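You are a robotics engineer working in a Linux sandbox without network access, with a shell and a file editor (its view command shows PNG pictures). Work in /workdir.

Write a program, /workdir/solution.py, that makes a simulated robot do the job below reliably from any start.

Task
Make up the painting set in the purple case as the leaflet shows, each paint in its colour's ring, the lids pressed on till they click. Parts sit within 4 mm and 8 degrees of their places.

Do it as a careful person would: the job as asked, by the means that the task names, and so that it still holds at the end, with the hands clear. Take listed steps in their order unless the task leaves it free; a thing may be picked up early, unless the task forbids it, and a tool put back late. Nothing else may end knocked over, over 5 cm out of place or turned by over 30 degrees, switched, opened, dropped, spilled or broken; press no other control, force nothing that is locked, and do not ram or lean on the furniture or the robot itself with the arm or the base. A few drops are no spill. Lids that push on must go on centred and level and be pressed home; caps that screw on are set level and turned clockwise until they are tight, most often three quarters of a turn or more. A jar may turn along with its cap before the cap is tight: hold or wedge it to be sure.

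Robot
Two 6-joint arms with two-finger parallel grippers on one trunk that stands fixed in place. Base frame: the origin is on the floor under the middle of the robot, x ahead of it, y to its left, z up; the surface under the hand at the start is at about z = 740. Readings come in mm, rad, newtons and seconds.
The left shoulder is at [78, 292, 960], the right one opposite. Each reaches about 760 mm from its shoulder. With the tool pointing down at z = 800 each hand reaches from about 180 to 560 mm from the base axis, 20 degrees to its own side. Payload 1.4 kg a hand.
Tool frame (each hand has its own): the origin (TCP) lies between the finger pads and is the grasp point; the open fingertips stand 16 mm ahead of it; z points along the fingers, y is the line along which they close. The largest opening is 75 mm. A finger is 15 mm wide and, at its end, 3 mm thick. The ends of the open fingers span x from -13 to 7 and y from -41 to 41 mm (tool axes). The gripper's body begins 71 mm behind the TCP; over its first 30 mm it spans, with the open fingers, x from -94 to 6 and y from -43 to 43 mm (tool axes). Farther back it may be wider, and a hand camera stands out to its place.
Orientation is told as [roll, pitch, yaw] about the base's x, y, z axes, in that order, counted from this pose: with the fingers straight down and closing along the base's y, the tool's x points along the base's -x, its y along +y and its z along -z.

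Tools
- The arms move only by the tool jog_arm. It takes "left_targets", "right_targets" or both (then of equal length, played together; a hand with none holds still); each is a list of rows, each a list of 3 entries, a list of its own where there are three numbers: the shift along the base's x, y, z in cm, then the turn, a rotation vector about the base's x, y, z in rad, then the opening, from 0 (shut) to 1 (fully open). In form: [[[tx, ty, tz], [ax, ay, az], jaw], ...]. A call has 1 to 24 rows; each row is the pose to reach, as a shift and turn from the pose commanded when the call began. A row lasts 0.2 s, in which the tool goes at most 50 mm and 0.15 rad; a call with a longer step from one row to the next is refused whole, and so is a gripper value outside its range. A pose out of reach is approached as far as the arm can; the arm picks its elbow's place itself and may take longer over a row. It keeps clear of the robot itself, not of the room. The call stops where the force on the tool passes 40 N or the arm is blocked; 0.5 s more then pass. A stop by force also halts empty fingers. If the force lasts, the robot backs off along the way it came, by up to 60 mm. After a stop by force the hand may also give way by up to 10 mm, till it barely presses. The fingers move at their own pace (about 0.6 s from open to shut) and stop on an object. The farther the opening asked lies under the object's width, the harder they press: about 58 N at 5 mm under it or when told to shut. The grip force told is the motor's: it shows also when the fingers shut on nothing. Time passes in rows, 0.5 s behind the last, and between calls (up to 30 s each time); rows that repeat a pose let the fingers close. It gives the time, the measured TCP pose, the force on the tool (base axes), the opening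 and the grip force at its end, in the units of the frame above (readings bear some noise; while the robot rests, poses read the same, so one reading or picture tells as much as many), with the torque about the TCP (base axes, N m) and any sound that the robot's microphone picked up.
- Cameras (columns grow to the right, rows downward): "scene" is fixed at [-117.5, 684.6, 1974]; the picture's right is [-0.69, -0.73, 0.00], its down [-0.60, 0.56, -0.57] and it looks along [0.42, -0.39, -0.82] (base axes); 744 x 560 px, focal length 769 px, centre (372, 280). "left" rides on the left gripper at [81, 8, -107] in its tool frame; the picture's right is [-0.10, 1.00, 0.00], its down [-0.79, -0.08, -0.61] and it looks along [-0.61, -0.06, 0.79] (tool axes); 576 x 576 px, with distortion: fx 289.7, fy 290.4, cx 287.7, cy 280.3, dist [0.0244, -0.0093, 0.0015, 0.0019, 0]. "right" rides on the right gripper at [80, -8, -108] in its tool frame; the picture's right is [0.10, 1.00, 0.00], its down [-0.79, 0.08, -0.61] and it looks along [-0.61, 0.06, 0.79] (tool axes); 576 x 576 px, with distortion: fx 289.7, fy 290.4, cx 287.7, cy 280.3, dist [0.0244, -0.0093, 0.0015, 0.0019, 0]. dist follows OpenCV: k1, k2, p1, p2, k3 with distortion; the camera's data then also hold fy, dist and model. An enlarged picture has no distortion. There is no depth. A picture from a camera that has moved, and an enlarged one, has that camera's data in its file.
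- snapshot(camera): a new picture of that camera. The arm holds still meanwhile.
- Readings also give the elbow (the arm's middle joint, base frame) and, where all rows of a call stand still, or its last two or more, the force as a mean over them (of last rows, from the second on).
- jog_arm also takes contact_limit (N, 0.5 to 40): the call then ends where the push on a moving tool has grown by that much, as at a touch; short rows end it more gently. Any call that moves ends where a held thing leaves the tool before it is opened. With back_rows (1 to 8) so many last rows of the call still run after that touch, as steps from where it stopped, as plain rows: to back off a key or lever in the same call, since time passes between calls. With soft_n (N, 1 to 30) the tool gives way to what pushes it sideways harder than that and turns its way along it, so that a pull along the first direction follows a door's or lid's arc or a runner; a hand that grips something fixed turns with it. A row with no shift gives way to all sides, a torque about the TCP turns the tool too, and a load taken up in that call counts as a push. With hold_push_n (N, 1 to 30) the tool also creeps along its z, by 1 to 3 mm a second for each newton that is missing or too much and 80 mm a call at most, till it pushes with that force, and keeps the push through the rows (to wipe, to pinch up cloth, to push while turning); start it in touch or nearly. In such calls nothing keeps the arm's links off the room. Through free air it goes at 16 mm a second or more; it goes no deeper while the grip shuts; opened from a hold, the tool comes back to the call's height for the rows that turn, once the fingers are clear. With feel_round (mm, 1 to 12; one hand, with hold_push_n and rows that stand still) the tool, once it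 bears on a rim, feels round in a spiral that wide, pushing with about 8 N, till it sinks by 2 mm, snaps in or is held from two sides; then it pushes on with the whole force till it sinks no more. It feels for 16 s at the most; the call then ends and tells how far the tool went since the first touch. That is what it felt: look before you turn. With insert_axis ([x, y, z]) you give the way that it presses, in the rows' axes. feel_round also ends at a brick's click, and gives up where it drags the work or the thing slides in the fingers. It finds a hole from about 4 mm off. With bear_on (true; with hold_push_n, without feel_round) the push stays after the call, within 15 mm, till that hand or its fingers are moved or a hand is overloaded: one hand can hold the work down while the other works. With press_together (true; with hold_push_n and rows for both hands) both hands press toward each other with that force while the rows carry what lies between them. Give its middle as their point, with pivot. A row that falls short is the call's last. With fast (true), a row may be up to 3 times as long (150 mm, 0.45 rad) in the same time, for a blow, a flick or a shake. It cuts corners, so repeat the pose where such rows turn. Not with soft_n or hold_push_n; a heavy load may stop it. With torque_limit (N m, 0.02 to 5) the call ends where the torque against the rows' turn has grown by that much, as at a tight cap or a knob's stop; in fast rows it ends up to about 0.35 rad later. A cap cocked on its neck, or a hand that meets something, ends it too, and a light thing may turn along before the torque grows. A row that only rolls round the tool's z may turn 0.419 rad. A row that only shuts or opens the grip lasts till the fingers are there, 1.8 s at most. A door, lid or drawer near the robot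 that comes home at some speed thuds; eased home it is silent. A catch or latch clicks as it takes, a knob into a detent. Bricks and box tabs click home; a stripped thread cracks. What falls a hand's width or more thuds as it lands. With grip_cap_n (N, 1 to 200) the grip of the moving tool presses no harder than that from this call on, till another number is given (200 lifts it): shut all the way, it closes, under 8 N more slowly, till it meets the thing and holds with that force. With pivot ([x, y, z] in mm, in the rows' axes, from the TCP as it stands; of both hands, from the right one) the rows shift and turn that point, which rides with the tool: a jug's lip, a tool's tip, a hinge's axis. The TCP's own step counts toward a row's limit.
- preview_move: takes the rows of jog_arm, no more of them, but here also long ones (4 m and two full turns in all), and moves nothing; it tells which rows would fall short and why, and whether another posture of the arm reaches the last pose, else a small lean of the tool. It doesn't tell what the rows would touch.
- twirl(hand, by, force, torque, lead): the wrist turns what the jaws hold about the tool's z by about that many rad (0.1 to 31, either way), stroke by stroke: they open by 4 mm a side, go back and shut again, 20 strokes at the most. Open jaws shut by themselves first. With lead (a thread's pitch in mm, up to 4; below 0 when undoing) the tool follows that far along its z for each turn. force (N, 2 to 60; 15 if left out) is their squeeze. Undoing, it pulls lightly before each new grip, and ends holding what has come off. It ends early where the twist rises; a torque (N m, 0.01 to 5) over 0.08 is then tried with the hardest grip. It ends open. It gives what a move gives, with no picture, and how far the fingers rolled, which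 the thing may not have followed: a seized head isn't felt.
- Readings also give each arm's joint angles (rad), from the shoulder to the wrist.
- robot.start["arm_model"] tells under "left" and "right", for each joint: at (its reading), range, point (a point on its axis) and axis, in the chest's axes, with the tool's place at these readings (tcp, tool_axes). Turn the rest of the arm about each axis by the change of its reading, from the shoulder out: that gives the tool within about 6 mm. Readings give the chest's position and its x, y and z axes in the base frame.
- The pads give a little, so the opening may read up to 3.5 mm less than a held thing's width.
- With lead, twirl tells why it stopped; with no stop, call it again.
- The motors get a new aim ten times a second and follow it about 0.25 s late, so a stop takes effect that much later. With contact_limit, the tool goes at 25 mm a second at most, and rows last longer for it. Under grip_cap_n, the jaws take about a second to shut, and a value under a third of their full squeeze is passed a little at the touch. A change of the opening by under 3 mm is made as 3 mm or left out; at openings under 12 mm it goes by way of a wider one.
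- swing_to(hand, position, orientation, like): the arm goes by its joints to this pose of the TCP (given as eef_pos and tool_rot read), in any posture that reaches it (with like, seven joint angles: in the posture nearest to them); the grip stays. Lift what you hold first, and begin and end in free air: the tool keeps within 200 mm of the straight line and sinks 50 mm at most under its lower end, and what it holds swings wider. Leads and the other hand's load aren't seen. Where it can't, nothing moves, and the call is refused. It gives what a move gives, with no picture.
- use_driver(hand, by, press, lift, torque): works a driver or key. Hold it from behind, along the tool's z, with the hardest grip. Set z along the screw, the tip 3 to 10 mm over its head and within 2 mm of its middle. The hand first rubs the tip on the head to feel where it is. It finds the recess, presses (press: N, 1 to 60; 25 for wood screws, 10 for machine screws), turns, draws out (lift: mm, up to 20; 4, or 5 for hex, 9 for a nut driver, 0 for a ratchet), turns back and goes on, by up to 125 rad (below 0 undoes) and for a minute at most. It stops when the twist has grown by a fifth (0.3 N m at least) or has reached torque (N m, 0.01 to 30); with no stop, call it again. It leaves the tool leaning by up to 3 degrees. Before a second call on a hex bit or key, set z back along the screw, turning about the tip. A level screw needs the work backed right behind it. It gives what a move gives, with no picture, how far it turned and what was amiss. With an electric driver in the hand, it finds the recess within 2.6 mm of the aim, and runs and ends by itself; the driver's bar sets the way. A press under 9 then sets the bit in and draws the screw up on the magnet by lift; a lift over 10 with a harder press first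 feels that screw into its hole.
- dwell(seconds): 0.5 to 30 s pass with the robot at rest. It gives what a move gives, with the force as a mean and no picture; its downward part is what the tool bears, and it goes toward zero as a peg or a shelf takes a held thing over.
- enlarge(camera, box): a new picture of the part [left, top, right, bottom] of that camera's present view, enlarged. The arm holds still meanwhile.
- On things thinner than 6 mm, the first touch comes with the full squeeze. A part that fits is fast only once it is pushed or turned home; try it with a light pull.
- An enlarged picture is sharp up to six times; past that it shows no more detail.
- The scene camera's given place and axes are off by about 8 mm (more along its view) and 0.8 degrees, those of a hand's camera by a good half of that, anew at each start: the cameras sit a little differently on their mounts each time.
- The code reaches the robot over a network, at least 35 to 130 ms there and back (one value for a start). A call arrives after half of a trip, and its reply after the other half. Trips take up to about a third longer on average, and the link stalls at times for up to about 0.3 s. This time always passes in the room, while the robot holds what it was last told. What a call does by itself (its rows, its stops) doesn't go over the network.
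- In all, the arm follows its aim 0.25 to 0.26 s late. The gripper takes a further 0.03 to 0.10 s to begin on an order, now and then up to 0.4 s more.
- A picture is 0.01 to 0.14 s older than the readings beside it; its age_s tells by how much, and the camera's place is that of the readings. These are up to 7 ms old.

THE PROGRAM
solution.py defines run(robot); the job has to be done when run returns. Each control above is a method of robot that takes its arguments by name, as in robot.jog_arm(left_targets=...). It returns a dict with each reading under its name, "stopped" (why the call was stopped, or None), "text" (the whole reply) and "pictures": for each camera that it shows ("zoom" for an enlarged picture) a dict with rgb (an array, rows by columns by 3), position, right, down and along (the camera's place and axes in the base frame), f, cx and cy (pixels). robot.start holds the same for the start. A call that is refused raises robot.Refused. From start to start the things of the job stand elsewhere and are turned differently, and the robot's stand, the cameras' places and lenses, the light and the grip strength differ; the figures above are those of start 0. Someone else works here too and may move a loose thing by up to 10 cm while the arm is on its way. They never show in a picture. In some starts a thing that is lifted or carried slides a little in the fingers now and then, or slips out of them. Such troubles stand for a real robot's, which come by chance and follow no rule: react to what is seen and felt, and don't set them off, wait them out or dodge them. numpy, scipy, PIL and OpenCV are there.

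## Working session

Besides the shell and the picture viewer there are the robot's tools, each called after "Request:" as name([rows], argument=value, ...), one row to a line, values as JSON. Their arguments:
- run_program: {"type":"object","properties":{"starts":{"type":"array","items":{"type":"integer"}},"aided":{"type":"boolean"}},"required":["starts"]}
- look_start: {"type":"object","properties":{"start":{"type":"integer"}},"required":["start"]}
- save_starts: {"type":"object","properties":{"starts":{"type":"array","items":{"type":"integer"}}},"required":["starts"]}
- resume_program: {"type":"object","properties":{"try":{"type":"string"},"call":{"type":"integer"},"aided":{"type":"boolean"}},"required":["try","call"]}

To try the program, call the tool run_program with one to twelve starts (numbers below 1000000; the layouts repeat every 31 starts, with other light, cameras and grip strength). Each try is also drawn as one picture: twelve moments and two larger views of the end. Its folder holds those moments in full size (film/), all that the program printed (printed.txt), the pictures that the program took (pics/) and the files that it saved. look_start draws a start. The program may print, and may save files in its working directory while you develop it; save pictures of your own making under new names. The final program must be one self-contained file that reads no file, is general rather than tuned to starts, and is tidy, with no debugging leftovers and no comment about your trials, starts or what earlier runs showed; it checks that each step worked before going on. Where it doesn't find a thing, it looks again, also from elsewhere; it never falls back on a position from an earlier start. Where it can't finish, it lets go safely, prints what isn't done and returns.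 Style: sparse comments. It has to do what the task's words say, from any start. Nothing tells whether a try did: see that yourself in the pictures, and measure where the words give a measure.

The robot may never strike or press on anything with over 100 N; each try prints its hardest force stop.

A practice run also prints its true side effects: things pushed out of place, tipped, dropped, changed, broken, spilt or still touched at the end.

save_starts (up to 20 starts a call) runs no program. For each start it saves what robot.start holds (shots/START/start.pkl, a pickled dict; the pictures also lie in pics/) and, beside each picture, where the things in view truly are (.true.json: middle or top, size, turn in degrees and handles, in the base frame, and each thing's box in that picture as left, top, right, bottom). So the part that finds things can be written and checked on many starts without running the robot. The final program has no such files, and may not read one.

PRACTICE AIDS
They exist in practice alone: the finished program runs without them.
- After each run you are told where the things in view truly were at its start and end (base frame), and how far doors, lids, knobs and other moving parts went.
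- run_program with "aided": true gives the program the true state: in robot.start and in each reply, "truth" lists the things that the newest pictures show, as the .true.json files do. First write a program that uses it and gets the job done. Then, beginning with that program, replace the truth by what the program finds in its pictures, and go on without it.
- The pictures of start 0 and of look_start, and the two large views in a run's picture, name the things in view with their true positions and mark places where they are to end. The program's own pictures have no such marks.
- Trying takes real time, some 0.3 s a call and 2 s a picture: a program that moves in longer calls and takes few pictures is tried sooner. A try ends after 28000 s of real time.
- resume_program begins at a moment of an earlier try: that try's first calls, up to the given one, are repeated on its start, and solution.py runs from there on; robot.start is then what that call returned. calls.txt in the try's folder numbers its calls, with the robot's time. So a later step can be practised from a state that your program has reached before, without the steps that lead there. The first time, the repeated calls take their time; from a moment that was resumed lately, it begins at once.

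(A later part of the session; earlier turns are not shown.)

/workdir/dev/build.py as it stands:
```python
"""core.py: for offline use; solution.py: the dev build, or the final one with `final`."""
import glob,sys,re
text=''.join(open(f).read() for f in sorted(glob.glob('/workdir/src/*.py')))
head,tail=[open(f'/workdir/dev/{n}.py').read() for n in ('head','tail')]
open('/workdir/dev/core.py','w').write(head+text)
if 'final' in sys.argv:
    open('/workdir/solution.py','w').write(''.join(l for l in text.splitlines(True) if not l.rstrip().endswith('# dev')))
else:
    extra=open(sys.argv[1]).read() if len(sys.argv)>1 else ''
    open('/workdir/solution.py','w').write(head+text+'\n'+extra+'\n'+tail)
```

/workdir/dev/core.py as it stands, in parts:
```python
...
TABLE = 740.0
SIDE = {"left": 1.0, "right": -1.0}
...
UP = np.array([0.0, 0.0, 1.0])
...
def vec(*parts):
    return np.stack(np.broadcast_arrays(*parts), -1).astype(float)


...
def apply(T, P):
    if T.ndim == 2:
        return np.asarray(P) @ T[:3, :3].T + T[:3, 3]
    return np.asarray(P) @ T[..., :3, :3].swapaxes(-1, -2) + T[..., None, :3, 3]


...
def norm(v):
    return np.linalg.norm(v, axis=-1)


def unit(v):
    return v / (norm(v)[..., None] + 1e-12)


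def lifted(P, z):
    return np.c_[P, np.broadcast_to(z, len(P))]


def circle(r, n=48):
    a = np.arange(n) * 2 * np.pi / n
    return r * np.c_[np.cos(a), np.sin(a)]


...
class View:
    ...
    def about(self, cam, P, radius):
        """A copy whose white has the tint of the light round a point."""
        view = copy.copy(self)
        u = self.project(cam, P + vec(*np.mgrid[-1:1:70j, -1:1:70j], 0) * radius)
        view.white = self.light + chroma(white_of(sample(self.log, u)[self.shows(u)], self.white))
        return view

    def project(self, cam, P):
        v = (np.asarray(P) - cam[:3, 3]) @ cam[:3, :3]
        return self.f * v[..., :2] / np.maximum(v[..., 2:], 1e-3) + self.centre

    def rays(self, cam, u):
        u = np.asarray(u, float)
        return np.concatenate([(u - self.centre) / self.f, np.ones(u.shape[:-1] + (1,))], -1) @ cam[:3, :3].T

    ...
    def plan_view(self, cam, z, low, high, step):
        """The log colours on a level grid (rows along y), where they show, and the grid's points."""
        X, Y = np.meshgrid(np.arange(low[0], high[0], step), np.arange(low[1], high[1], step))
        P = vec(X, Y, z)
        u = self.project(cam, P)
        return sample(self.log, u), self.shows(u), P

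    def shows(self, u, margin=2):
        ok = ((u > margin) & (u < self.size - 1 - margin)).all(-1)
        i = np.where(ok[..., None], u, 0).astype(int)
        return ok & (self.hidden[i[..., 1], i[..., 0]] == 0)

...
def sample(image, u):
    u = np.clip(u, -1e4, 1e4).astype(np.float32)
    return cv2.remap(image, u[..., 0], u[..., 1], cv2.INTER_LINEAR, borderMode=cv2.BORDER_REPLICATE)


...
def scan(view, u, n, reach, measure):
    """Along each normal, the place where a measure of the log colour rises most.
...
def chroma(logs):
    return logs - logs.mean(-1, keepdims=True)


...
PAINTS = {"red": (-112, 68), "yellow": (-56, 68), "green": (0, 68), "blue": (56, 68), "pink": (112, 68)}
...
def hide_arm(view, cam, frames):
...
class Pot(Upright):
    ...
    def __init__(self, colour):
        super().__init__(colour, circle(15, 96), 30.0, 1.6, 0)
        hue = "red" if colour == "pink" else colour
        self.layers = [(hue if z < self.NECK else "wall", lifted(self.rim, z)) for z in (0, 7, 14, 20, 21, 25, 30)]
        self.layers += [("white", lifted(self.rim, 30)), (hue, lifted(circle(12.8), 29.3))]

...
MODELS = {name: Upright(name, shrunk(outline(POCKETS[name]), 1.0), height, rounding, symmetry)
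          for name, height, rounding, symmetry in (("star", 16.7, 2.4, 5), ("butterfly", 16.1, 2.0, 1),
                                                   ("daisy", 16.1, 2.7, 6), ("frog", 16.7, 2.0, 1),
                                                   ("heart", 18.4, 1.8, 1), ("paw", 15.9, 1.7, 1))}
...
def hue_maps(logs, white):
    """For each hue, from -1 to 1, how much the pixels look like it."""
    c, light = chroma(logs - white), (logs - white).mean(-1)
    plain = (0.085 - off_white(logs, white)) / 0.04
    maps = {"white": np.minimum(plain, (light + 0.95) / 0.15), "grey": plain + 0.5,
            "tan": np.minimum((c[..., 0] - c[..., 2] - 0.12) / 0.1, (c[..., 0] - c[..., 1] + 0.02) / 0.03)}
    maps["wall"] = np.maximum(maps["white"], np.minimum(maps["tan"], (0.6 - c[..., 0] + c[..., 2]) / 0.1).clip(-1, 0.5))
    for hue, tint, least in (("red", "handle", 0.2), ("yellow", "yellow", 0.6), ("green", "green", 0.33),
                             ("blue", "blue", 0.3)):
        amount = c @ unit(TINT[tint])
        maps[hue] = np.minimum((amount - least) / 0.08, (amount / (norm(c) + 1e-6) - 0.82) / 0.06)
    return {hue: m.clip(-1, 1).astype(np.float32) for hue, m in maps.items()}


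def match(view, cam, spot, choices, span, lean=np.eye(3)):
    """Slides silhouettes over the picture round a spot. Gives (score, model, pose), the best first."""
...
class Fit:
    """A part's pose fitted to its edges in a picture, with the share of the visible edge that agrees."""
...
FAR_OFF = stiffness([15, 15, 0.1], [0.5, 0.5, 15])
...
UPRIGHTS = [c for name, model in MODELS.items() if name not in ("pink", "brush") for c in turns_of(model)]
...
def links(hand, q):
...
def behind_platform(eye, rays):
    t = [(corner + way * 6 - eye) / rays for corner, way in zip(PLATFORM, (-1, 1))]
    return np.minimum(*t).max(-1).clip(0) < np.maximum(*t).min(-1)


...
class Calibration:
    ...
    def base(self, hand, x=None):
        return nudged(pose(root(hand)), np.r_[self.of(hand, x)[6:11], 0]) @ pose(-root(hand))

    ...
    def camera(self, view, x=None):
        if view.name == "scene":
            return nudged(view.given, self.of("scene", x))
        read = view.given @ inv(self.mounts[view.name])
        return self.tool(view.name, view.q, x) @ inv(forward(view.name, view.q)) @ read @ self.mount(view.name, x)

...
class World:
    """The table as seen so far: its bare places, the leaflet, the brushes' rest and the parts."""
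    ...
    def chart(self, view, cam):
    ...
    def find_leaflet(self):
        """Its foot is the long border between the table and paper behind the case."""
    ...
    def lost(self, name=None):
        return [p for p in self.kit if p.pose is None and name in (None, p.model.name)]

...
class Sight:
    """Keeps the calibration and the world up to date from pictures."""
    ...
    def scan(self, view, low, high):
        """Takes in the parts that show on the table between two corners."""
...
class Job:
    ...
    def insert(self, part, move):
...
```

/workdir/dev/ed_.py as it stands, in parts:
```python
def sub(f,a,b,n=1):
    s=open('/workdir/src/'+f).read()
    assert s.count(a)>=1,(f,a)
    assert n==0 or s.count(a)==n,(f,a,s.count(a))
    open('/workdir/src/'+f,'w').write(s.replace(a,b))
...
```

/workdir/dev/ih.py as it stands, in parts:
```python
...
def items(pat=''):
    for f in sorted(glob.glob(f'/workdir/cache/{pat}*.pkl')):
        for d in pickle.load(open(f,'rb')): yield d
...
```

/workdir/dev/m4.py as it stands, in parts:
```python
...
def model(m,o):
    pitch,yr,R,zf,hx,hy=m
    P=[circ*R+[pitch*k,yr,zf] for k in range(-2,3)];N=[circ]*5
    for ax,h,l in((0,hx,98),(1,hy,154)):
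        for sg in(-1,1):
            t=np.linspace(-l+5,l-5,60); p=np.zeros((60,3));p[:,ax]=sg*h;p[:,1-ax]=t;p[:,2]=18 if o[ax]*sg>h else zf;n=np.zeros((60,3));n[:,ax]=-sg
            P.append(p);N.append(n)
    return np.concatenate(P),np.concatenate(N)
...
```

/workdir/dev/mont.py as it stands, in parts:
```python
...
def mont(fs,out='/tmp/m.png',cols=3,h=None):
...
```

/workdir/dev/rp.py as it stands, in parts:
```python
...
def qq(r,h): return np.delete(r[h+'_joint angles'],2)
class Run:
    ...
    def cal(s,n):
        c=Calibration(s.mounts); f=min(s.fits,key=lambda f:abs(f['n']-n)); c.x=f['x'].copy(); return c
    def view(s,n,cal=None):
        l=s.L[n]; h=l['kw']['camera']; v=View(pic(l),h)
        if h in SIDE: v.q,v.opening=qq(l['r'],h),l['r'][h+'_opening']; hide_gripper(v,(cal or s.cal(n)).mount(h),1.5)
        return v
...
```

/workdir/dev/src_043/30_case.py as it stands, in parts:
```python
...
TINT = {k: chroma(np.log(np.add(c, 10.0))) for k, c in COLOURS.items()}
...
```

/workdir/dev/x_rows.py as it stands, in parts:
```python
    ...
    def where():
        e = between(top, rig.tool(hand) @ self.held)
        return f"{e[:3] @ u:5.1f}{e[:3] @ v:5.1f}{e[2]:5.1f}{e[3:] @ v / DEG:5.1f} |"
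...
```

```bash
cd /workdir; sed -n 12,70p runs/044_start163/notes.txt | cut -c1-190; echo; sed -n 18,52p runs/044_start159/notes.txt | cut -c1-190
```

```text
[40] scan scene lost ['star', 'butterfly', 'daisy', 'frog', 'heart', 'paw', 'red', 'yellow', 'green', 'blue', 'pink', 'lid', 'lid', 'lid', 'brush', 'brush']
[40] scan scene lost ['star', 'butterfly', 'daisy', 'frog', 'heart', 'yellow', 'green', 'blue', 'pink', 'lid', 'lid', 'lid', 'brush', 'brush']
[40] scan scene lost ['star', 'butterfly', 'daisy', 'frog', 'heart', 'yellow', 'green', 'blue', 'pink', 'lid', 'lid', 'lid']
[40] scan scene lost ['star', 'butterfly', 'daisy', 'frog', 'heart', 'yellow', 'lid']
[40] scan scene lost ['star', 'heart', 'yellow', 'lid']
[40] scan scene lost ['yellow', 'lid']
[40] scan scene lost ['yellow']
[40] scan scene lost ['yellow']
[40] scan scene lost ['yellow']
[43] scan left lost ['yellow']
[43] seated yellow [ 1.1 -0.2  0.3] [0.1 2.3 0. ] 0.13 0.75 -0.49
[45] scan left lost ['yellow']
[45] seated yellow [-1.6 -0.4 -0.4] [ 0.2 -2.1 -0. ] 0.10 0.40 0.00
[47] scan left lost ['yellow']
[47] seated yellow [0. 0. 0.] [0. 0. 0.] 0.00 0.00 0.00
[52] scan right lost ['yellow']
[52] seated yellow [0. 0. 0.] [0. 0. 0.] 0.00 0.00 0.00
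[54] scan right lost ['yellow']
[54] seated yellow [0. 0. 0.] [0. 0. 0.] 0.00 0.00 0.00
[56] scan right lost ['yellow']
[56] seated yellow [0. 0. 0.] [0. 0. 0.] 0.00 0.00 0.00
[60] rough frog 0.48 46.81
[60] rough frog 0.48 46.81
[60] rough frog 0.48 46.81
[60] closer paw [618.4 199.  745.1] ('frog', array([625.1, 208.6, 738.9]), np.float64(0.4884573385639511), np.float64(0.8880312774007888)) 0.89
[60] rough frog 0.48 46.81
[60] scan right lost ['yellow']
[60] seated yellow [ 2.  -1.  -0.2] [-1.6  1.8  0. ] 0.11 1.00 -0.66
[65] scan left lost ['yellow']
[65] seated yellow [0. 0. 0.] [0. 0. 0.] 0.00 0.00 0.00
[68] scan left lost ['yellow']
[68] seated yellow [-0.  -2.1 -0.1] [ 0.4  1.2 -0. ] 0.14 1.00 -0.64
[70] scan left lost ['yellow']
[70] seated yellow [0. 0. 0.] [0. 0. 0.] 0.00 0.00 0.00
[72] scan left lost ['yellow']
[72] seated yellow [ 0.2  2.5 -0.7] [-2.9 -2.1  0. ] 0.25 1.00 -0.28
[74] scan left lost ['yellow']
[74] seated yellow [0. 0. 0.] [0. 0. 0.] 0.00 0.00 0.00
[76] scan left lost ['yellow']
[76] seated yellow [ 0.4 -2.4  0.4] [1.3 1.  0. ] 0.17 1.00 -0.90
[78] scan left lost ['yellow']
[78] seated yellow [0. 0. 0.] [0. 0. 0.] 0.00 0.00 0.00
[84] closer yellow [ 416.7 -417.6  737.2] ('yellow', array([ 415.1, -417.9,  739.1]), np.float64(0.6303503627466412), np.float64(0.9822764252445323)) 0.98
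[84] scan right lost []
[84] PLAN butterfly [541.4 162. ] left 34.00 butterfly 6.54
[90] lying butterfly [-2.  -2.1  3.2] 740.89 0.87 0.86 1.00
[90] rough butterfly 0.62 80.89
[91] lying butterfly [ 0.   0.  -0.1] 740.80 0.90 0.90 1.00
[91] rough butterfly 0.62 89.88
[91] PLAN butterfly [539.3 160. ] left 34.00 butterfly 5.52
[93] confirm butterfly [ 0.8  0.1 -0.1] [ 0.  -0.  -0.2] 0.89 0.63 0.98
[93] around [-0.2 -0.4 -1.1] -0.12 [-0.1  0.1 -0. ] miss [-1.  -0.5 -1. ] [0.1 0.2 0.5]
[94] gripped 39.00 40.47 21.50
[95] in hand [0.2 0.8 0.5] [-0.4 -0.2  0.9] 0.89 0.70 2
[95] sides [2.8 1. ]
[98] in hand [-0.3 -0.1 -0.1] [-0.1  0.2  0.2] 0.75 0.76 2
[99] case left 316 0.77
[99] poise [ 1.6 -0.7  0.6] [ 0.  -0.4 -0.3] miss [ 0.1 -0.9  0.4]
[100] EDGE butterfly u [-0.8 -0.5] end [ 0.9  1.6 -7.2] [ 0.7 -0.1 -0.1]

[40] scan scene lost ['butterfly', 'frog', 'red', 'yellow', 'green', 'lid']
[40] scan scene lost ['butterfly', 'frog', 'red', 'yellow', 'green']
[40] scan scene lost ['butterfly', 'yellow']
[40] scan scene lost ['yellow']
[43] scan left lost ['yellow']
[43] seated yellow [0. 0. 0.] [0. 0. 0.] 0.00 0.00 0.00
[45] scan left lost ['yellow']
[45] seated yellow [0. 0. 0.] [0. 0. 0.] 0.00 0.00 0.00
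[47] scan left lost ['yellow']
[47] seated yellow [0. 0. 0.] [0. 0. 0.] 0.00 0.00 0.00
[49] scan left lost ['yellow']
[49] seated yellow [0. 0. 0.] [0. 0. 0.] 0.00 0.00 0.00
[54] scan right lost ['yellow']
[54] seated yellow [0. 0. 0.] [0. 0. 0.] 0.00 0.00 0.00
[56] scan right lost ['yellow']
[56] seated yellow [0. 0. 0.] [0. 0. 0.] 0.00 0.00 0.00
[58] scan right lost ['yellow']
[58] seated yellow [ 2.1 -0.1  0.8] [1.4 4.6 0. ] 0.18 1.00 -1.00
[61] closer butterfly [790.2 -43.2 735.7] None 0
[61] scan right lost ['yellow']
[61] seated yellow [-4.4  1.2 -0.7] [ 3.6 -3.3 -0. ] 0.24 1.00 -1.00
[63] scan right lost ['yellow']
[63] seated yellow [ 2.4 -0.4  0.9] [0.9 3.9 0. ] 0.21 1.00 -1.00
[66] closer yellow [ 382.6 -120.4  741. ] ('yellow', array([ 382.8, -120.6,  740.2]), np.float64(0.07257902581935058), np.float64(0.971641206586141)) 0.97
[66] scan right lost []
[66] PLAN butterfly [729.8 414. ] left 49.00 butterfly 14.26
[71] lying butterfly [ 0.4  0.1 -0.4] 739.61 0.87 0.87 1.00
[71] rough butterfly 0.42 53.19
[72] lying butterfly [-0.1 -0.1  0. ] 739.66 0.88 0.88 1.00
[72] rough butterfly 0.42 56.90
[72] PLAN butterfly [730.1 414. ] left 48.00 drag 1.69
[74] lying butterfly [ 0.5 -0.8  0.9] 740.59 0.92 0.92 1.00
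[74] rough butterfly 0.77 79.10
[75] lying butterfly [ 0.1  0.1 -0.2] 740.42 0.93 0.93 1.00
[75] rough butterfly 0.77 86.47
```

```bash
cd /workdir; cat > dev/mis.py <<'E'
import sys; sys.path.insert(0,'/workdir/dev')
from rp import *
ims=[]
for name,xy in (('044_start163',(415,-420)),('044_start159',(381,-121)),('044_start184',(224,-278)),('044_start184',(330,-226))):
    R=Run(name); cal=R.cal(42); best=None
    for n,l in R.L.items():
        if 28<n<=42 and l['call']=='enlarge' and l['kw']['camera']=='scene':
            v=R.view(n); u=v.project(cal.camera(v),np.r_[xy,755.])
            m=min(*u,*(v.size-u))
            if best is None or m>best[0]: best=(m,v,u)
    m,v,u=best
    ims.append(cv2.getRectSubPix(v.rgb,(300,300),tuple(map(float,u))))
mont(ims,cols=4)
E
python3 dev/mis.py
```

```text
(no output)
```

View /tmp/m.png

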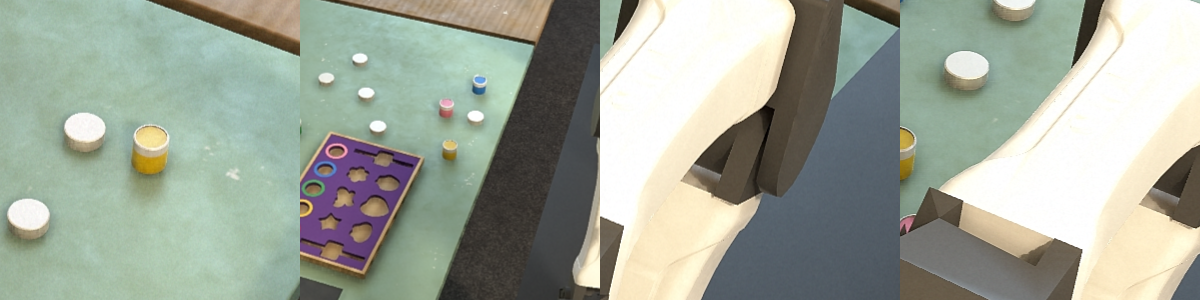

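```bash
cd /workdir; cat > dev/mis2.py <<'E'
import sys; sys.path.insert(0,'/workdir/dev')
from rp import *
for name,xy in (('044_start163',(415,-420)),('044_start159',(381,-121))):
    R=Run(name); cal=R.cal(42)
    for n,l in R.L.items():
        if 31<n<=42 and l['call']=='enlarge' and l['kw']['camera']=='scene':
            v=R.view(n); cam=cal.camera(v); u=v.project(cam,np.r_[xy,755.])
            if min(*u,*(v.size-u))<20: continue
            xy=np.array(xy,float)
            logs, shown, P = v.plan_view(cam, TABLE + 14, xy-100, xy+100, 2.0)
            maps = {hue: np.where(shown, m, -1).astype(np.float32) for hue, m in hue_maps(logs, v.white).items()}
            reach = norm(vec(*np.mgrid[-30:31, -30:31])) * 2
            spot, ring = [m.astype(np.float32) / m.sum() for m in (reach <= 11, abs(reach - 52) < 8)]
            thing = cv2.filter2D(np.max([maps[hue] for hue in ("white", "red", "yellow", "green", "blue")], 0), -1, spot)
            thing = cv2.GaussianBlur(thing, (0, 0), 3)
            print(name,n,'f',v.f,'thing',thing[42:58,42:58].max(), 'white',v.white)
            va=v.about(cam,np.r_[xy,740.],70)
            found=match(va,cam,np.r_[xy,740.],UPRIGHTS,16)
            for s,m,T in found[:4]:
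                f=Fit(va,cam,m,T,FAR_OFF); print('   ',m.name,round(s),T[:3,3],round(f.share,2))
            for z in (8,29):
                p=np.r_[xy,740.+z]+(15*unit((cam[:3,3]-np.r_[xy,0])*[1,1,0]) if z<20 else 0)
                c=chroma(sample(v.log,v.project(cam,p)[None,None])-v.white)[0,0]
                print('    z',z,'amount',round(c@unit(TINT['yellow']),2),round(c@unit(TINT['yellow'])/norm(c),2))
E
python3 dev/mis2.py; grep -n "TINT" src/30_case.py | head -3; sed -n 1,30p src/30_case.py
```

```text
044_start163 34 f 2478.7 thing 0.36255303 white [5.5 5.4 5.5]
    yellow -142 [ 415.6 -421.2  740. ] 0.71
    lid -678 [ 421.1 -442.1  740. ] 0.25
    star -753 [ 417.6 -444.   740. ] 0.19
    star -763 [ 418.5 -443.5  740. ] 0.18
    z 8 amount 1.64 1.0
    z 29 amount 0.32 1.0
044_start163 40 f 769.3 thing -0.09573204 white [5.5 5.4 5.3]
    yellow -445 [ 415.3 -423.   740. ] 0.63
    lid -745 [ 418.5 -443.5  740. ] 0.4
    star -807 [ 416.7 -444.5  740. ] 0.3
    star -807 [ 420.3 -442.6  740. ] 0.3
    z 8 amount 0.94 1.0
    z 29 amount 0.23 0.98
044_start159 32 f 1645.5 thing 0.37399676 white [5.4 5.3 5.3]
    yellow -128 [ 381.9 -120.7  740. ] 0.69
    lid -655 [ 385.7 -144.1  740. ] 0.27
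    star -748 [ 383.8 -144.8  740. ] 0.19
    star -756 [ 386.7 -143.7  740. ] 0.16
    z 8 amount 1.47 1.0
    z 29 amount 0.48 1.0
044_start159 34 f 2454.4 thing 0.3721651 white [5.5 5.5 5.5]
    yellow -31 [ 381.9 -120.7  740. ] 0.66
    lid -609 [ 385.7 -144.1  740. ] 0.22
    star -725 [ 384.8 -144.4  740. ] 0.13
    star -731 [ 387.6 -143.4  740. ] 0.12
    z 8 amount 1.59 1.0
    z 29 amount 0.52 1.0
044_start159 35 f 1764.9 thing 0.37304324 white [5.4 5.4 5.4]
    yellow -125 [ 381.9 -120.7  740. ] 0.69
    lid -635 [ 384.8 -144.4  740. ] 0.27
    star -736 [ 383.8 -144.8  740. ] 0.16
    star -741 [ 385.7 -144.1  740. ] 0.15
    z 8 amount 1.39 1.0
    z 29 amount 0.47 1.0
044_start159 40 f 769.3 thing 0.096281566 white [5.5 5.4 5.3]
    yellow -368 [ 383.3 -121.7  740. ] 0.73
    lid -712 [ 382.9 -145.1  740. ] 0.29
    star -757 [ 381.9 -145.5  740. ] 0.28
    star -763 [ 381.9 -145.5  740. ] 0.2
    z 8 amount 1.23 1.0
    z 29 amount 0.4 1.0
11:TINT = {k: chroma(np.log(np.add(c, 10.0))) for k, c in COLOURS.items()}
68:                np.concatenate([np.tile(TINT[p[2]], (len(p[0]), 1)) for p in parts]))
111:        change = unit(TINT["foam"] - beyond)


# The case in its own frame: x along the row of rings, y toward it, z from the table.
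FLOOR, FOAM, RING, RIM = 8.0, 16.0, 16.3, 17.6
FIGURES = {"star": (-68, 3), "butterfly": (0, 3), "daisy": (68, 3),
           "frog": (-68, -61), "heart": (0, -61), "paw": (68, -61)}
PAINTS = {"red": (-112, 68), "yellow": (-56, 68), "green": (0, 68), "blue": (56, 68), "pink": (112, 68)}
SLOTS = {"slot 1": (-128, -28), "slot 2": (128, -28)}
COLOURS = {"red": (205, 50, 45), "yellow": (225, 185, 40), "green": (60, 155, 75), "blue": (60, 125, 195),
           "pink": (235, 130, 155), "wood": (170, 130, 75), "foam": (100, 55, 125), "handle": (210, 65, 85)}
TINT = {k: chroma(np.log(np.add(c, 10.0))) for k, c in COLOURS.items()}


def slot_outline():
    a = np.linspace(0, np.pi / 2, 5)
    quarter = np.r_[np.c_[15 + 6 * np.cos(a), 11 + 6 * np.sin(a)], [[5.75, 17], [5.75, 63.7]]]
    half = np.r_[quarter, quarter[::-1] * [-1, 1]]
    return np.r_[half, -half]


class CaseModel:
    GRID = 0.25

    def __init__(self):
        self.holes = {k: outline(POCKETS[k]) + c for k, c in FIGURES.items()}
        self.holes.update({k: slot_outline() + c for k, c in SLOTS.items()})
        self.holes.update({k: circle(15.7) + c for k, c in PAINTS.items()})
        cut = np.zeros((int(216 / self.GRID), int(328 / self.GRID)), np.uint8)
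        for P in self.holes.values():
            cv2.fillPoly(cut, [np.round(self.cell(P) * 16).astype(np.int32)], 1, shift=4)
```

```bash
cd /workdir; cat > dev/top.py <<'E'
import sys; sys.path.insert(0,'/workdir/dev')
from rp import *
rows=[]
for d in sorted(glob.glob('/workdir/runs/04[014]_*')):
    R=Run(d.split('/')[-1])
    for n,l in R.L.items():
        if l['call']!='enlarge': continue
        kw=l['kw']; tr=l['r'].get('truth') or []
        pots=[t for t in tr if t['name'].endswith('paint pot') and t['tilt']<3 and t['centre'][2] in (755,763)]
        lids=[t for t in tr if 'lid' in t['name'] and t['centre'][2]>770]
        full=kw['box'][2]-kw['box'][0]>570 and kw['camera']!='scene' and n>100 and n<290
        if not pots or lids or not(full or kw['camera']=='scene' and 31<n<40): continue
        cal=R.cal(max(n,42)); v=R.view(n,cal); cam=cal.camera(v)
        for t in pots:
            c=np.array(t['centre'],float); col=t['name'].split()[0]
            if full and c[2]!=763: continue
            u=v.project(cam,c+lifted(circle(5,12),13))
            if not v.shows(u).all(): continue
            if kw['camera']=='scene':
                va=v.about(cam,c,70); s,m,T=match(va,cam,c-15*UP,[(MODELS[col],0)],16)[0]; u=v.project(cam,apply(T,lifted(circle(5,12),28)))
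            else: va=v; s=0
            lg=np.median(sample(v.log,u[None])[0],0)-va.white; ch=chroma(lg); a=ch@unit(TINT['handle' if col in('red','pink') else col])
            rows.append((kw['camera']=='scene',col,a,a/(norm(ch)+1e-6),lg.mean(),s,d[-8:],n))
pickle.dump(rows,open('/tmp/top.pkl','wb'))
for sc in (1,0):
    for col in PAINTS:
        r=sorted([x for x in rows if x[0]==sc and x[1]==col],key=lambda x:x[2])
        print(sc,col,len(r),'amount pct',np.percentile([x[2] for x in r],[0,5,25,50]).round(2).tolist(),'score',np.percentile([x[5] for x in r],[0,5,25,50]).round().tolist())
        print('      ',[(round(float(x[2]),2),round(float(x[3]),2),round(float(x[4]),2)) for x in r[:24:3]])
E
timeout 550 python3 dev/top.py
```

```text
1 red 103 amount pct [-0.05, 0.27, 0.73, 0.93] score [-769.0, 563.0, 694.0, 787.0]
       [(-0.05, -0.92, 0.18), (0.1, 0.48, -0.95), (0.27, 1.0, -0.23), (0.49, 0.99, -0.46), (0.53, 0.99, -0.51), (0.54, 0.99, -0.62), (0.7, 0.98, -0.72), (0.72, 0.98, -0.62)]
1 yellow 98 amount pct [-0.03, 0.21, 0.66, 1.22] score [-661.0, -333.0, 255.0, 385.0]
       [(-0.03, -0.88, 0.19), (0.2, 0.98, -1.01), (0.21, 1.0, -1.05), (0.44, 1.0, -0.29), (0.51, 1.0, -0.28), (0.52, 1.0, -0.15), (0.53, 1.0, -0.15), (0.64, 1.0, -0.21)]
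1 green 113 amount pct [-0.0, 0.03, 0.52, 0.58] score [-697.0, -91.0, 283.0, 399.0]
       [(-0.0, -0.02, -0.84), (0.02, 0.14, 0.04), (0.03, 0.97, 0.23), (0.28, 0.95, -0.32), (0.29, 0.96, -0.28), (0.31, 0.91, -0.18), (0.38, 0.96, -0.42), (0.39, 0.93, -0.38)]
1 blue 94 amount pct [0.11, 0.39, 0.57, 0.76] score [-603.0, 320.0, 601.0, 645.0]
       [(0.11, 0.99, -0.47), (0.14, 1.0, -0.41), (0.4, 1.0, -0.22), (0.41, 1.0, -0.36), (0.42, 1.0, -0.28), (0.47, 1.0, -0.26), (0.51, 1.0, -0.23), (0.56, 1.0, -0.49)]
1 pink 104 amount pct [-0.0, 0.04, 0.26, 0.33] score [-476.0, 56.0, 471.0, 593.0]
       [(-0.0, -0.14, -0.51), (0.03, 0.79, -0.1), (0.04, 0.76, -0.03), (0.11, 1.0, -0.09), (0.11, 0.98, -0.04), (0.18, 1.0, 0.05), (0.2, 1.0, -0.1), (0.2, 1.0, -0.12)]
0 red 120 amount pct [-0.07, 0.02, 0.61, 0.88] score [0.0, 0.0, 0.0, 0.0]
       [(-0.07, -0.91, -0.04), (-0.04, -0.99, 0.05), (0.02, 0.61, -0.54), (0.03, 0.4, -0.19), (0.07, 0.82, -0.21), (0.19, 0.98, -0.74), (0.23, 0.99, -0.25), (0.26, 0.95, -0.15)]
0 yellow 140 amount pct [-0.03, 0.03, 0.57, 1.09] score [0.0, 0.0, 0.0, 0.0]
       [(-0.03, -0.65, 0.13), (-0.01, -0.25, 0.14), (0.01, 0.41, 0.12), (0.08, 1.0, -0.13), (0.12, 0.55, -0.67), (0.14, 1.0, -0.06), (0.23, 1.0, -0.54), (0.3, 0.99, -0.4)]
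0 green 146 amount pct [0.01, 0.19, 0.44, 0.57] score [0.0, 0.0, 0.0, 0.0]
       [(0.01, 0.14, -0.33), (0.03, 0.34, -0.02), (0.16, 0.98, -0.08), (0.21, 0.93, -0.19), (0.24, 0.87, -0.36), (0.24, 0.99, -0.58), (0.3, 0.99, -0.67), (0.31, 0.9, -0.4)]
0 blue 143 amount pct [-0.17, -0.02, 0.53, 0.73] score [0.0, 0.0, 0.0, 0.0]
       [(-0.17, -0.9, -0.5), (-0.1, -0.89, -0.12), (-0.03, -0.8, -0.24), (-0.01, -0.29, -0.13), (-0.0, -0.1, 0.11), (0.14, 0.98, -0.05), (0.25, 0.97, -0.0), (0.32, 1.0, 0.02)]
0 pink 110 amount pct [-0.03, 0.03, 0.25, 0.32] score [0.0, 0.0, 0.0, 0.0]
       [(-0.03, -0.97, -0.08), (0.02, 0.27, 0.03), (0.03, 0.3, -0.4), (0.07, 0.58, -0.39), (0.09, 0.49, -0.38), (0.13, 0.87, 0.08), (0.18, 0.94, -0.19), (0.2, 0.97, -0.26)]
```

```bash
cd /workdir; cp dev/core.py /tmp/core_old.py; cd dev; python3 - <<'E'
from ed_ import *
sub('36_parts.py','''        self.layers += [("white", lifted(self.rim, 30)), (hue, lifted(circle(12.8), 29.3))]''','''        self.layers += [("white", lifted(self.rim, 30)), (hue + " paint", lifted(circle(12.8), 29.3))]''')
sub('36_parts.py','''    for hue, tint, least in (("red", "handle", 0.2)''','''    glare = np.minimum(np.maximum(maps["white"], maps["tan"]), (light + 0.45) / 0.1)
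    for hue, tint, least in (("red", "handle", 0.2)''')
sub('36_parts.py','''(amount / (norm(c) + 1e-6) - 0.82) / 0.06)
''','''(amount / (norm(c) + 1e-6) - 0.82) / 0.06)
        maps[hue + " paint"] = np.maximum(maps[hue], glare)
''')
sub('36_parts.py','''    thing = cv2.filter2D(np.max([maps[hue] for hue in ("white", "red", "yellow", "green", "blue")], 0), -1, spot)''','''    thing = cv2.filter2D(np.max([maps[hue] for hue in ("white", "red", "yellow paint", "green", "blue")], 0), -1, spot)''')
E
cd ..; python3 dev/build.py; cat > dev/sv.py <<'E'
"""sv.py [old] PREFIX: replays the survey"""
import sys,time; sys.path.insert(0,'/workdir/dev')
if sys.argv[1]=='old':
    import importlib.util; sp=importlib.util.spec_from_file_location('core','/tmp/core_old.py'); m=importlib.util.module_from_spec(sp); sys.modules['core']=m; sp.loader.exec_module(m)
from rp import *
core.note=lambda *a:None; core.show=lambda *a:None
cv2.setNumThreads(1)
tot=0
for d in sorted(glob.glob('/workdir/runs/'+sys.argv[2]+'*')):
    R=Run(d.split('/')[-1]); ns=[n for n,l in R.L.items() if l['call']=='enlarge' and l['kw']['camera']=='scene' and 15<n<48][:10]
    cal=R.cal(ns[-1]); w=World(cal); rig=type('r',(),{'cal':cal}); S=Sight(rig,w); views=[]
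    for n in ns:
        v=R.view(n,cal); cam=cal.camera(v)
        for h in SIDE: hide_arm(v,cam,cal.base(h)@np.array(links(h,qq(R.L[n]['r'],h))))
        v.hidden|=behind_platform(cam[:3,3],v.rays(cam,vec(*np.meshgrid(*map(np.arange,v.size)))))
        w.chart(v,cam); views.append(v)
    w.find_leaflet(); size=np.array([240.,440]); t=time.process_time()
    lows=[np.array([x,y]) for x in 130+size[0]*np.arange(3) for y in -610+size[1]*np.arange(3)]
    for v,low in zip(views,lows): S.scan(v,low-70,low+size+70)
    tr=[t_ for n in sorted(R.L) if n<=ns[-1] for t_ in R.L[n]['r'].get('truth') or []]
    wrong=[(p.model.name,p.xy.round().tolist()) for p in w.parts if p.model.name!='lid' and any(p.model.name in x['name'] for x in tr) and not any(p.model.name in x['name'] and norm(p.xy-x['centre'][:2])<15 for x in tr)]
    tot+=len(w.lost()); print(d[-12:],'lost',[p.model.name for p in w.lost()],'wrong',wrong,round(time.process_time()-t),flush=True)
print(tot)
E
(timeout 560 python3 dev/sv.py old 044 > /tmp/o.txt &  timeout 560 python3 dev/sv.py new 044 > /tmp/n.txt; wait); cat /tmp/o.txt /tmp/n.txt
```

```text
044_start154 lost [] wrong [] 30
044_start155 lost ['lid', 'lid'] wrong [] 38
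044_start159 lost ['yellow'] wrong [] 15
044_start160 lost ['lid'] wrong [] 14
044_start162 lost ['lid'] wrong [] 18
044_start163 lost ['yellow'] wrong [] 26
044_start165 lost ['lid'] wrong [] 17
044_start167 lost [] wrong [] 42
044_start176 lost [] wrong [] 40
044_start181 lost ['star', 'daisy', 'paw'] wrong [] 36
044_start183 lost [] wrong [] 19
044_start184 lost ['red', 'green', 'pink', 'lid'] wrong [] 20
14
044_start154 lost [] wrong [] 34
044_start155 lost ['lid', 'lid'] wrong [] 39
044_start159 lost [] wrong [] 24
044_start160 lost ['lid'] wrong [] 24
044_start162 lost ['lid'] wrong [] 30
044_start163 lost [] wrong [] 36
044_start165 lost ['lid'] wrong [] 26
044_start167 lost [] wrong [] 42
044_start176 lost [] wrong [] 44
044_start181 lost ['star', 'daisy', 'paw'] wrong [] 39
044_start183 lost [] wrong [] 32
044_start184 lost ['red', 'green', 'pink', 'lid'] wrong [] 34
12
```

```bash
cd /workdir/dev; python3 - <<'E'
from ed_ import *
sub('36_parts.py','''    thing = cv2.filter2D(np.max([maps[hue] for hue in ("white", "red", "yellow paint", "green", "blue")], 0), -1, spot)''','''    maps["yellow"] = np.minimum(maps["yellow paint"], cv2.dilate(maps["yellow"], np.ones((15, 15), np.uint8)))
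    thing = cv2.filter2D(np.max([maps[hue] for hue in ("white", "red", "yellow", "green", "blue")], 0), -1, spot)''')
E
cd ..; python3 dev/build.py; (timeout 570 python3 dev/sv.py new 044 > /tmp/o.txt &  timeout 570 python3 dev/sv.py new 041 > /tmp/n.txt; wait); cat /tmp/o.txt /tmp/n.txt; for d in runs/041*; do grep "scan scene" $d/notes.txt | sed -n 9p; done
```

```text
044_start154 lost [] wrong [] 32
044_start155 lost ['lid', 'lid'] wrong [] 40
044_start159 lost [] wrong [] 16
044_start160 lost ['lid'] wrong [] 16
044_start162 lost ['lid'] wrong [] 19
044_start163 lost [] wrong [] 26
044_start165 lost ['lid'] wrong [] 19
044_start167 lost [] wrong [] 42
044_start176 lost [] wrong [] 40
044_start181 lost ['star', 'daisy', 'paw'] wrong [] 32
044_start183 lost [] wrong [] 18
044_start184 lost ['red', 'green', 'pink', 'lid'] wrong [] 19
12
041_start137 lost ['butterfly', 'yellow', 'lid', 'brush'] wrong [] 41
041_start140 lost [] wrong [] 18
041_start143 lost [] wrong [] 49
041_start144 lost [] wrong [] 23
041_start146 lost [] wrong [] 45
041_start147 lost [] wrong [] 32
041_start148 lost ['butterfly', 'red', 'yellow', 'green', 'blue', 'pink', 'lid', 'lid', 'lid', 'lid', 'brush'] wrong [] 14
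041_start149 lost [] wrong [] 38
041_start151 lost [] wrong [] 24
041_start154 lost [] wrong [] 28
041_start155 lost ['lid', 'lid'] wrong [] 33
041_start159 lost [] wrong [] 15
17
[40] scan scene lost ['butterfly', 'yellow', 'lid', 'brush']
[40] scan scene lost []
[40] scan scene lost []
[40] scan scene lost []
[40] scan scene lost []
[40] scan scene lost []
[40] scan scene lost ['butterfly', 'red', 'yellow', 'green', 'blue', 'pink', 'lid', 'lid', 'lid', 'lid', 'brush']
[40] scan scene lost []
[40] scan scene lost ['yellow']
[41] scan scene lost []
[40] scan scene lost ['lid', 'lid']
[40] scan scene lost ['yellow']
```

```bash
cd /workdir; grep -E "^\[(7[6-9]|8[0-9]|9[0-9]|10[0-2])\]" runs/044_start155/notes.txt | cut -c1-150 | grep -v rough; echo; grep -E "^\[(39[0-9]|40[0-9]|41[0-9]|42[0-9])\]" runs/044_start165/notes.txt | cut -c1-230 | grep -v rough
```

```text
[76] case left 404 0.76
[76] poise [ 2.  -1.7  1.8] [-0.7 -0.2  0.3] miss [1.2 0.  1.5]
[77] EDGE star u [ 0.4 -0.9] end [ 2.1 -3.3 -0.2] [-0.9 -0.7 -0.2]
[77] sides [1.2 3.8]
[79] in hand [-0.1 -0.2 -0. ] [-0.3  0.   0.5] 0.54 0.51 0
[80] no case left 71 0.24
[82] case left 415 0.71
[84] in hand [ 0.9 -0.9  0. ] [ 0.4 -0.1 -0.4] 0.57 0.53 1
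[85] no case left 69 0.24
[85] poise [-0.1  1.   3.1] [-0.5 -0.2  0.4] miss [ 1.2 -0.4  2.4]
[86] EDGE star u [-0.4  0.9] end [-1.2 -0.5 -0.4] [-0.9  0.2  0.2]
[86] sides [1.2 3.8]
[88] in hand [-0.2 -1.4 -0. ] [-0.   0.1 -0.6] 0.50 0.54 1
[89] no case left 67 0.22
[91] case left 438 0.75
[93] in hand [ 0.2 -0.2 -0. ] [ 0.1  0.1 -0.8] 0.57 0.56 0
[94] no case left 67 0.23
[94] poise [0.9 0.6 3. ] [-0.3 -0.5  0.7] miss [1.3 0.1 2.1]
[95] EDGE star u [-0.4  0.9] end [-0.3  0.1 -5.2] [-0.2  0.3  0.2]
[97] case left 367 0.64
[97] seated star [0.7 0.5 1.1] [-0.  -0.4  0. ] 0.78 1.00 1.00
[97] PLAN heart [680.7 103.8] left 45.00 heart 4.47
[99] lying heart [ 1.  -0.5 -0.5] 739.51 0.91 0.92 1.00
[100] lying heart [-0.2  0.2  0.2] 739.69 0.96 0.95 1.00
[100] PLAN heart [681.5 103.5] left 45.00 heart 4.60
[102] confirm heart [-0.  -0.1  0.1] [ 0.3  0.2 -1.1] 0.61 0.72 0.63
[102] around [ 0.5  0.4 -0.3] 0.51 [-0.2 -0.1 -1.1] miss [ 0.4  0.2 -0.4] [0.6 0.4 1.2]

[390] lying lid [-0.7 -0.5 -0.5] 739.49 0.95 0.95 1.00
[390] PLAN lid [494.7 -58.7] right 45.00 yellow 7.61
[392] confirm lid [ 0.9 -0.1  0.3] [-0.5 -0.8  0. ] 0.70 0.84 0.68
[392] around [1.4 0.2 1.9] 1.15 [ 0.  -0.1  0. ] miss [0.5 0.3 1.6] [-0.4 -0.6  0.1]
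[393] gripped 34.50 34.97 20.60
[394] in hand [-0.6  0.3  1.8] [-0. -1. -0.] 1.00 0.94 2
[394] sides [inf 5.7]
[396] in hand [1.4 0.3 0.2] [0.1 0.  0. ] 0.53 0.93 0
[397] case right 65 0.93
[397] poise [-0.7  3.5  1.9] [-0.  -0.   0.3] miss [0.3 1.2 1. ]
[397] confirm yellow [0.3 0.3 0.2] [-0.3  0.2  0. ] 0.44 0.67 0.92
[398] EDGE lid u [-1.  -0.3] end [ 0.7 -0.7 -7.5] [-0.6 -0.  -0.1]
[398] PRESS 22
[399] STOP 60.1]
[402] case right 119 0.97
[402] seated lid [0.1 0.5 1.3] [-0.  -0.5 -0. ] 0.87 1.00 1.00
[402] PLAN lid [336.6 -52.9] right 55.00 red 20.52
[405] lying lid [-1.2  1.   1.6] 739.73 0.98 0.98 1.00
[406] lying lid [-0.   0.1 -0.1] 739.68 0.99 0.99 1.00
[406] PLAN lid [335.3 -51.9] right 55.00 red 20.52
[408] confirm lid [ 0.2  0.3 -0.5] [0.  0.3 0. ] 0.27 0.71 1.00
[408] around [0.2 3.  1.3] -1.61 [ 0.1 -0.4 -0.1] miss [-0.   2.6  1.8] [0.4 0.3 0.5]
[410] confirm lid [-0.   0.1 -0. ] [-0.   0.3  0. ] 0.35 0.71 1.00
[410] around [ 0.1 -0.3 -0.3] 0.04 [ 0.2 -0.4 -0.1] miss [ 0.2 -0.4 -0.3] [0.3 2.4 2. ]
[411] gripped 34.50 34.97 22.10
[412] in hand [-0.1  0.9  1.1] [-0.8 -0.4  0. ] 0.67 0.80 2
[412] sides [inf 8.2]
[415] in hand [-1.6 -1.  -0. ] [ 0.3 -0.6 -0. ] 0.74 0.90 1
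[416] case right 44 0.83
[416] poise [3.3 4.9 2.3] [-0.2  0.3 -0.1] miss [1.1 0.1 1.2]
[416] confirm red [-0.3 -0.5  0.1] [ 0.1  0.1 -0. ] 0.60 0.49 0.84
[417] EDGE lid u [-0.9 -0.4] end [-0.4 -0.  -6.4] [-0.4 -0.4 -0.3]
[417] PRESS 22
[418] STOP es: [[1.0, -0.0001, 0.0002], [0.0001, 1.0, 0.0001], [-0.0002, -0.0001, 1.0]]
[421] case right 74 0.85
[421] seated lid [0.9 0.2 0.4] [ 0.2 -0.7 -0. ] 0.52 1.00 1.00
[423] case right 243 1.00
[423] seated star [-0.3  0.3 -0.1] [0.4 0.1 0.7] 0.98 1.00 1.00
[423] seated butterfly [ 0.1  0.2 -0.1] [-0.3  0.   0.1] 0.98 1.00 1.00
[423] seated daisy [-0.4 -0.4 -0.1] [-0.3  0.1  0.2] 0.99 1.00 1.00
[423] seated frog [-1.4  1.2 -0.1] [ 0.8 -0.9  1.5] 0.95 1.00 1.00
[423] seated heart [-1.4  0.6 -0.4] [-1.2 -0.2  0.6] 0.98 1.00 1.00
[423] seated paw [-0.4 -1.1 -0.5] [0.6 0.2 0. ] 0.99 1.00 1.00
[423] seated lid [-0.6  1.2  0.8] [ 0.2 -1.2  0. ] 0.98 1.00 1.00
[423] seated lid [-0.9  0.9  0.4] [-0. -2.  0.] 0.99 1.00 1.00
[423] seated lid [-0.4  0.8  0.7] [-0.1 -0.3 -0. ] 0.97 0.82 1.00
[423] seated lid [-0.   1.1  0.7] [-0.1 -1.2 -0. ] 0.99 1.00 1.00
[423] seated lid [-0.2  1.4  0.7] [-0.1 -2.1  0. ] 0.98 1.00 1.00
[423] seated brush [-0.8  0.3  0.1] [0.3 0.  0.3] 0.93 1.00 1.00
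[423] seated brush [-0.8 -0.1 -0.5] [-0.2 -0.   0.1] 0.95 1.00 1.00
[425] clock 880.70
```

```bash
cd /workdir; cat dev/ph.py | head -20; python3 dev/ph.py 044_start155:80 044_start163:288 044_start165:309; grep -h "no case" runs/044_start16[35]/notes.txt; sed -n 55,145p src/30_case.py
```

```text
"""ph.py RUN:n ... : pictures with what is hidden tinted"""
import sys; sys.path.insert(0,'/workdir/dev')
from rp import *
ims=[]; RS={}
for a in sys.argv[1:]:
    r,n=a.split(':'); n=int(n); R=RS.setdefault(r,None) or Run(r); RS[r]=R
    while R.L[n]['call']!='enlarge': n-=1
    cal=R.cal(n); v=R.view(n,cal); cam=cal.camera(v); im=(255*(v.rgb/255.)**0.7).astype(np.uint8)
    m=behind_platform(cam[:3,3],v.rays(cam,vec(*np.meshgrid(*map(np.arange,v.size)))))
    im[m]=im[m]*0.6+[100,0,0]; im[v.hidden>0]=im[v.hidden>0]*0.6+[0,0,100]
    print(a,n,v.name,cam[:3,3],'base',cal.x[6:9],cal.x[23:26],'scene',cal.x[34:37], 'white',v.white)
    cv2.putText(im,a[4:]+f' {n}',(5,25),0,.9,(255,255,0),2); ims.append(im)
mont(ims,cols=4,h=380)
044_start155:80 80 left [474.7 264.1 766. ] base [-15.5  -1.5   1.2] [13.8  3.  -2.3] scene [ -2.4 -12.2   8.2] white [5.4 5.4 5.3]
044_start163:288 288 right [520.6 -33.2 792.3] base [ 0.2 -1.7 -2. ] [-4.   0.6 -1.2] scene [-1.2  3.2 -3.2] white [5.4 5.4 5.3]
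044_start165:309 309 right [559.7 -35.7 764.4] base [-24.7   1.1   1.4] [ 7.2  1.  -0.5] scene [-4.8  3.1  4.2] white [5.2 5.2 5.2]
[288] no case right 55 0.60
[293] no case right 55 0.59
[309] no case right 0 0.00
[314] no case right 0 0.00
                P[:, axis], P[:, 1 - axis] = sign * half, np.linspace(4 - length, length - 4, len(P))
                N = np.zeros_like(P)
                N[:, axis] = -sign
                parts.append((lifted(P, RIM if eye[axis] * sign > half else FOAM), N, "wood"))
        for name, (P, N) in self.lips.items():
            if name in filled or name in PAINTS:
                continue
            far = ((P - eye[:2]) * N).sum(1) > 0
            z = np.where(far, FLOOR, FOAM)
            other = lifted(P, z) + (lifted(P, z) - eye) * ((FOAM + FLOOR - 2 * z) / (z - eye[2]))[:, None]
            ok = self.depth_in_hole(other - lifted(N, 0)) > 1
            parts.append((lifted(P, z)[ok], N[ok], "wood"))
        return (np.concatenate([p[0] for p in parts]), lifted(np.concatenate([p[1] for p in parts]), 0),
                np.concatenate([np.tile(TINT[p[2]], (len(p[0]), 1)) for p in parts]))


CASE = CaseModel()


def align_case_roughly(view, cam, prior):
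    """Brings the camera's pose in the case's frame near by matching blurred maps of purple."""
    seen = np.clip((purpleness(view.log) - 0.12) / 0.16, 0, 1).astype(np.float32)
    first = cam
    X, Y = np.meshgrid(np.arange(-210, 211, 3.0), np.arange(-156, 157, 3.0))
    P = np.stack([X, Y, np.full_like(X, FOAM)], -1)
    for blur in (7, 7, 7, 4, 4, 4, 4, 2.5, 2.5, 2.5, 1.5, 1.5):
        u = view.project(cam, P)
        ok = view.shows(u).astype(np.float32)
        if ok.sum() < 300:
            break
        cover = cv2.GaussianBlur(ok, (0, 0), blur) + 1e-3
        have, want = [cv2.GaussianBlur(m * ok, (0, 0), blur) / cover
                      for m in (sample(seen, u), CASE.purple(P, cam[:3, 3]).astype(np.float32))]
        gy, gx = np.gradient((have + want) / 2, 3.0)
        use = (ok > 0) & (cover > 0.5)
        d = P[use] - cam[:3, 3]
        g = np.c_[gx[use], gy[use], -(gx[use] * d[:, 0] + gy[use] * d[:, 1]) / d[:, 2]]
        x = robust_step(np.c_[g, np.cross(d, g)], (have - want)[use], prior * blur ** 2,
                        between(cam, first), 0.2)[0]
        cam = nudged(cam, x)
    return cam


def align_case(view, cam, prior, filled=(), reaches=(9, 6, 4, 3), start=None):
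    """Fits the camera's pose in the case's frame to the foam's borders.

    Gives the pose, its information matrix, and the count and share of the border points that agree."""
    first, H, good, share = cam, np.zeros((6, 6)), 0, 0.0
    cam = cam if start is None else start
    for reach in reaches:
        P, N, beyond = CASE.edges(cam[:3, 3], filled)
        u, n = view.normals(cam, P, np.cross(UP, N), N)
        shown = view.shows(u) & view.shows(u + 3 * n) & view.shows(u - 3 * n)
        if shown.sum() < 20:
            return cam, H, 0, 0.0
        P, u, n, beyond = P[shown], u[shown], n[shown], beyond[shown]
        change = unit(TINT["foam"] - beyond)
        offset, strength, before, behind = scan(view, u, n, reach, lambda c: (c * change[:, None]).sum(2))
        ok = (strength > 0.1) & (purpleness(behind) > 0.08)
        ok &= (unit(chroma(before)) * unit(beyond)).sum(1) > 0.3
        if ok.sum() < 20:
            return cam, H, 0, 0.0
        g = view.slopes(cam, P[ok], n[ok])
        x, H, r = robust_step(-np.c_[g, np.cross(P[ok] - cam[:3, 3], g)], offset[ok], prior,
                              between(cam, first), max(0.6, reach / 5))
        cam = nudged(cam, x)
        good = int((abs(r) < 1).sum())
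        share = good / shown.sum()
    return cam, H / 4, good, share


def find_case(view, cam):
    """Searches the whole table; gives the case's pose or None."""
    logs, shown, P = view.plan_view(cam, TABLE + FOAM, (0, -700), (1000, 700), 5.0)
    seen = np.where(shown, np.where(purpleness(logs) > 0.2, 1, -1), 0).astype(np.float32)
    grid = vec(*np.meshgrid(np.arange(-210, 211, 5.0), np.arange(-210, 211, 5.0)), FOAM)
    guesses = []
    for yaw in np.arange(0, 360, 6) * DEG:
        Q = grid @ rz(yaw)
        template = np.where(CASE.purple(Q, np.array([0, 0, 1e6])), 1, -0.3 * (abs(Q[..., :2]) < [180, 124]).all(-1))
        score = cv2.filter2D(seen, -1, template.astype(np.float32), borderType=cv2.BORDER_CONSTANT)
        guesses.append((score.max(), *P.reshape(-1, 3)[score.argmax(), :2], yaw))
    best, most = None, 0
    for _, x, y, yaw in sorted(guesses, reverse=True)[:2]:
        for case in (flat(x, y, yaw), flat(x, y, yaw + np.pi)):
            eye = align_case_roughly(view, inv(case) @ cam, stiffness(40, 3))
            eye, _, good, share = align_case(view, eye, stiffness(15, 1), reaches=(4, 3, 2))
            if good > max(most, 100) and share > 0.35:
                middle = view.ground(cam, view.project(eye, np.array([[0, 0, FOAM], [100, 0, FOAM]])), TABLE + FOAM)
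                best, most = flat(*middle[0, :2], np.arctan2(*(middle[1] - middle[0])[1::-1])), good
    return best
```

View /tmp/m.png

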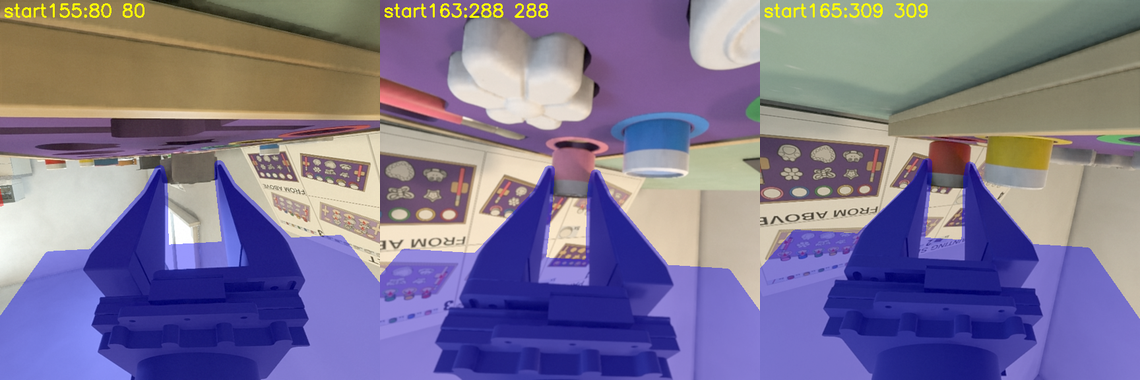

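```bash
cd /workdir; python3 dev/build.py; cp -r src dev/src_046
```

```text
(no output)
```

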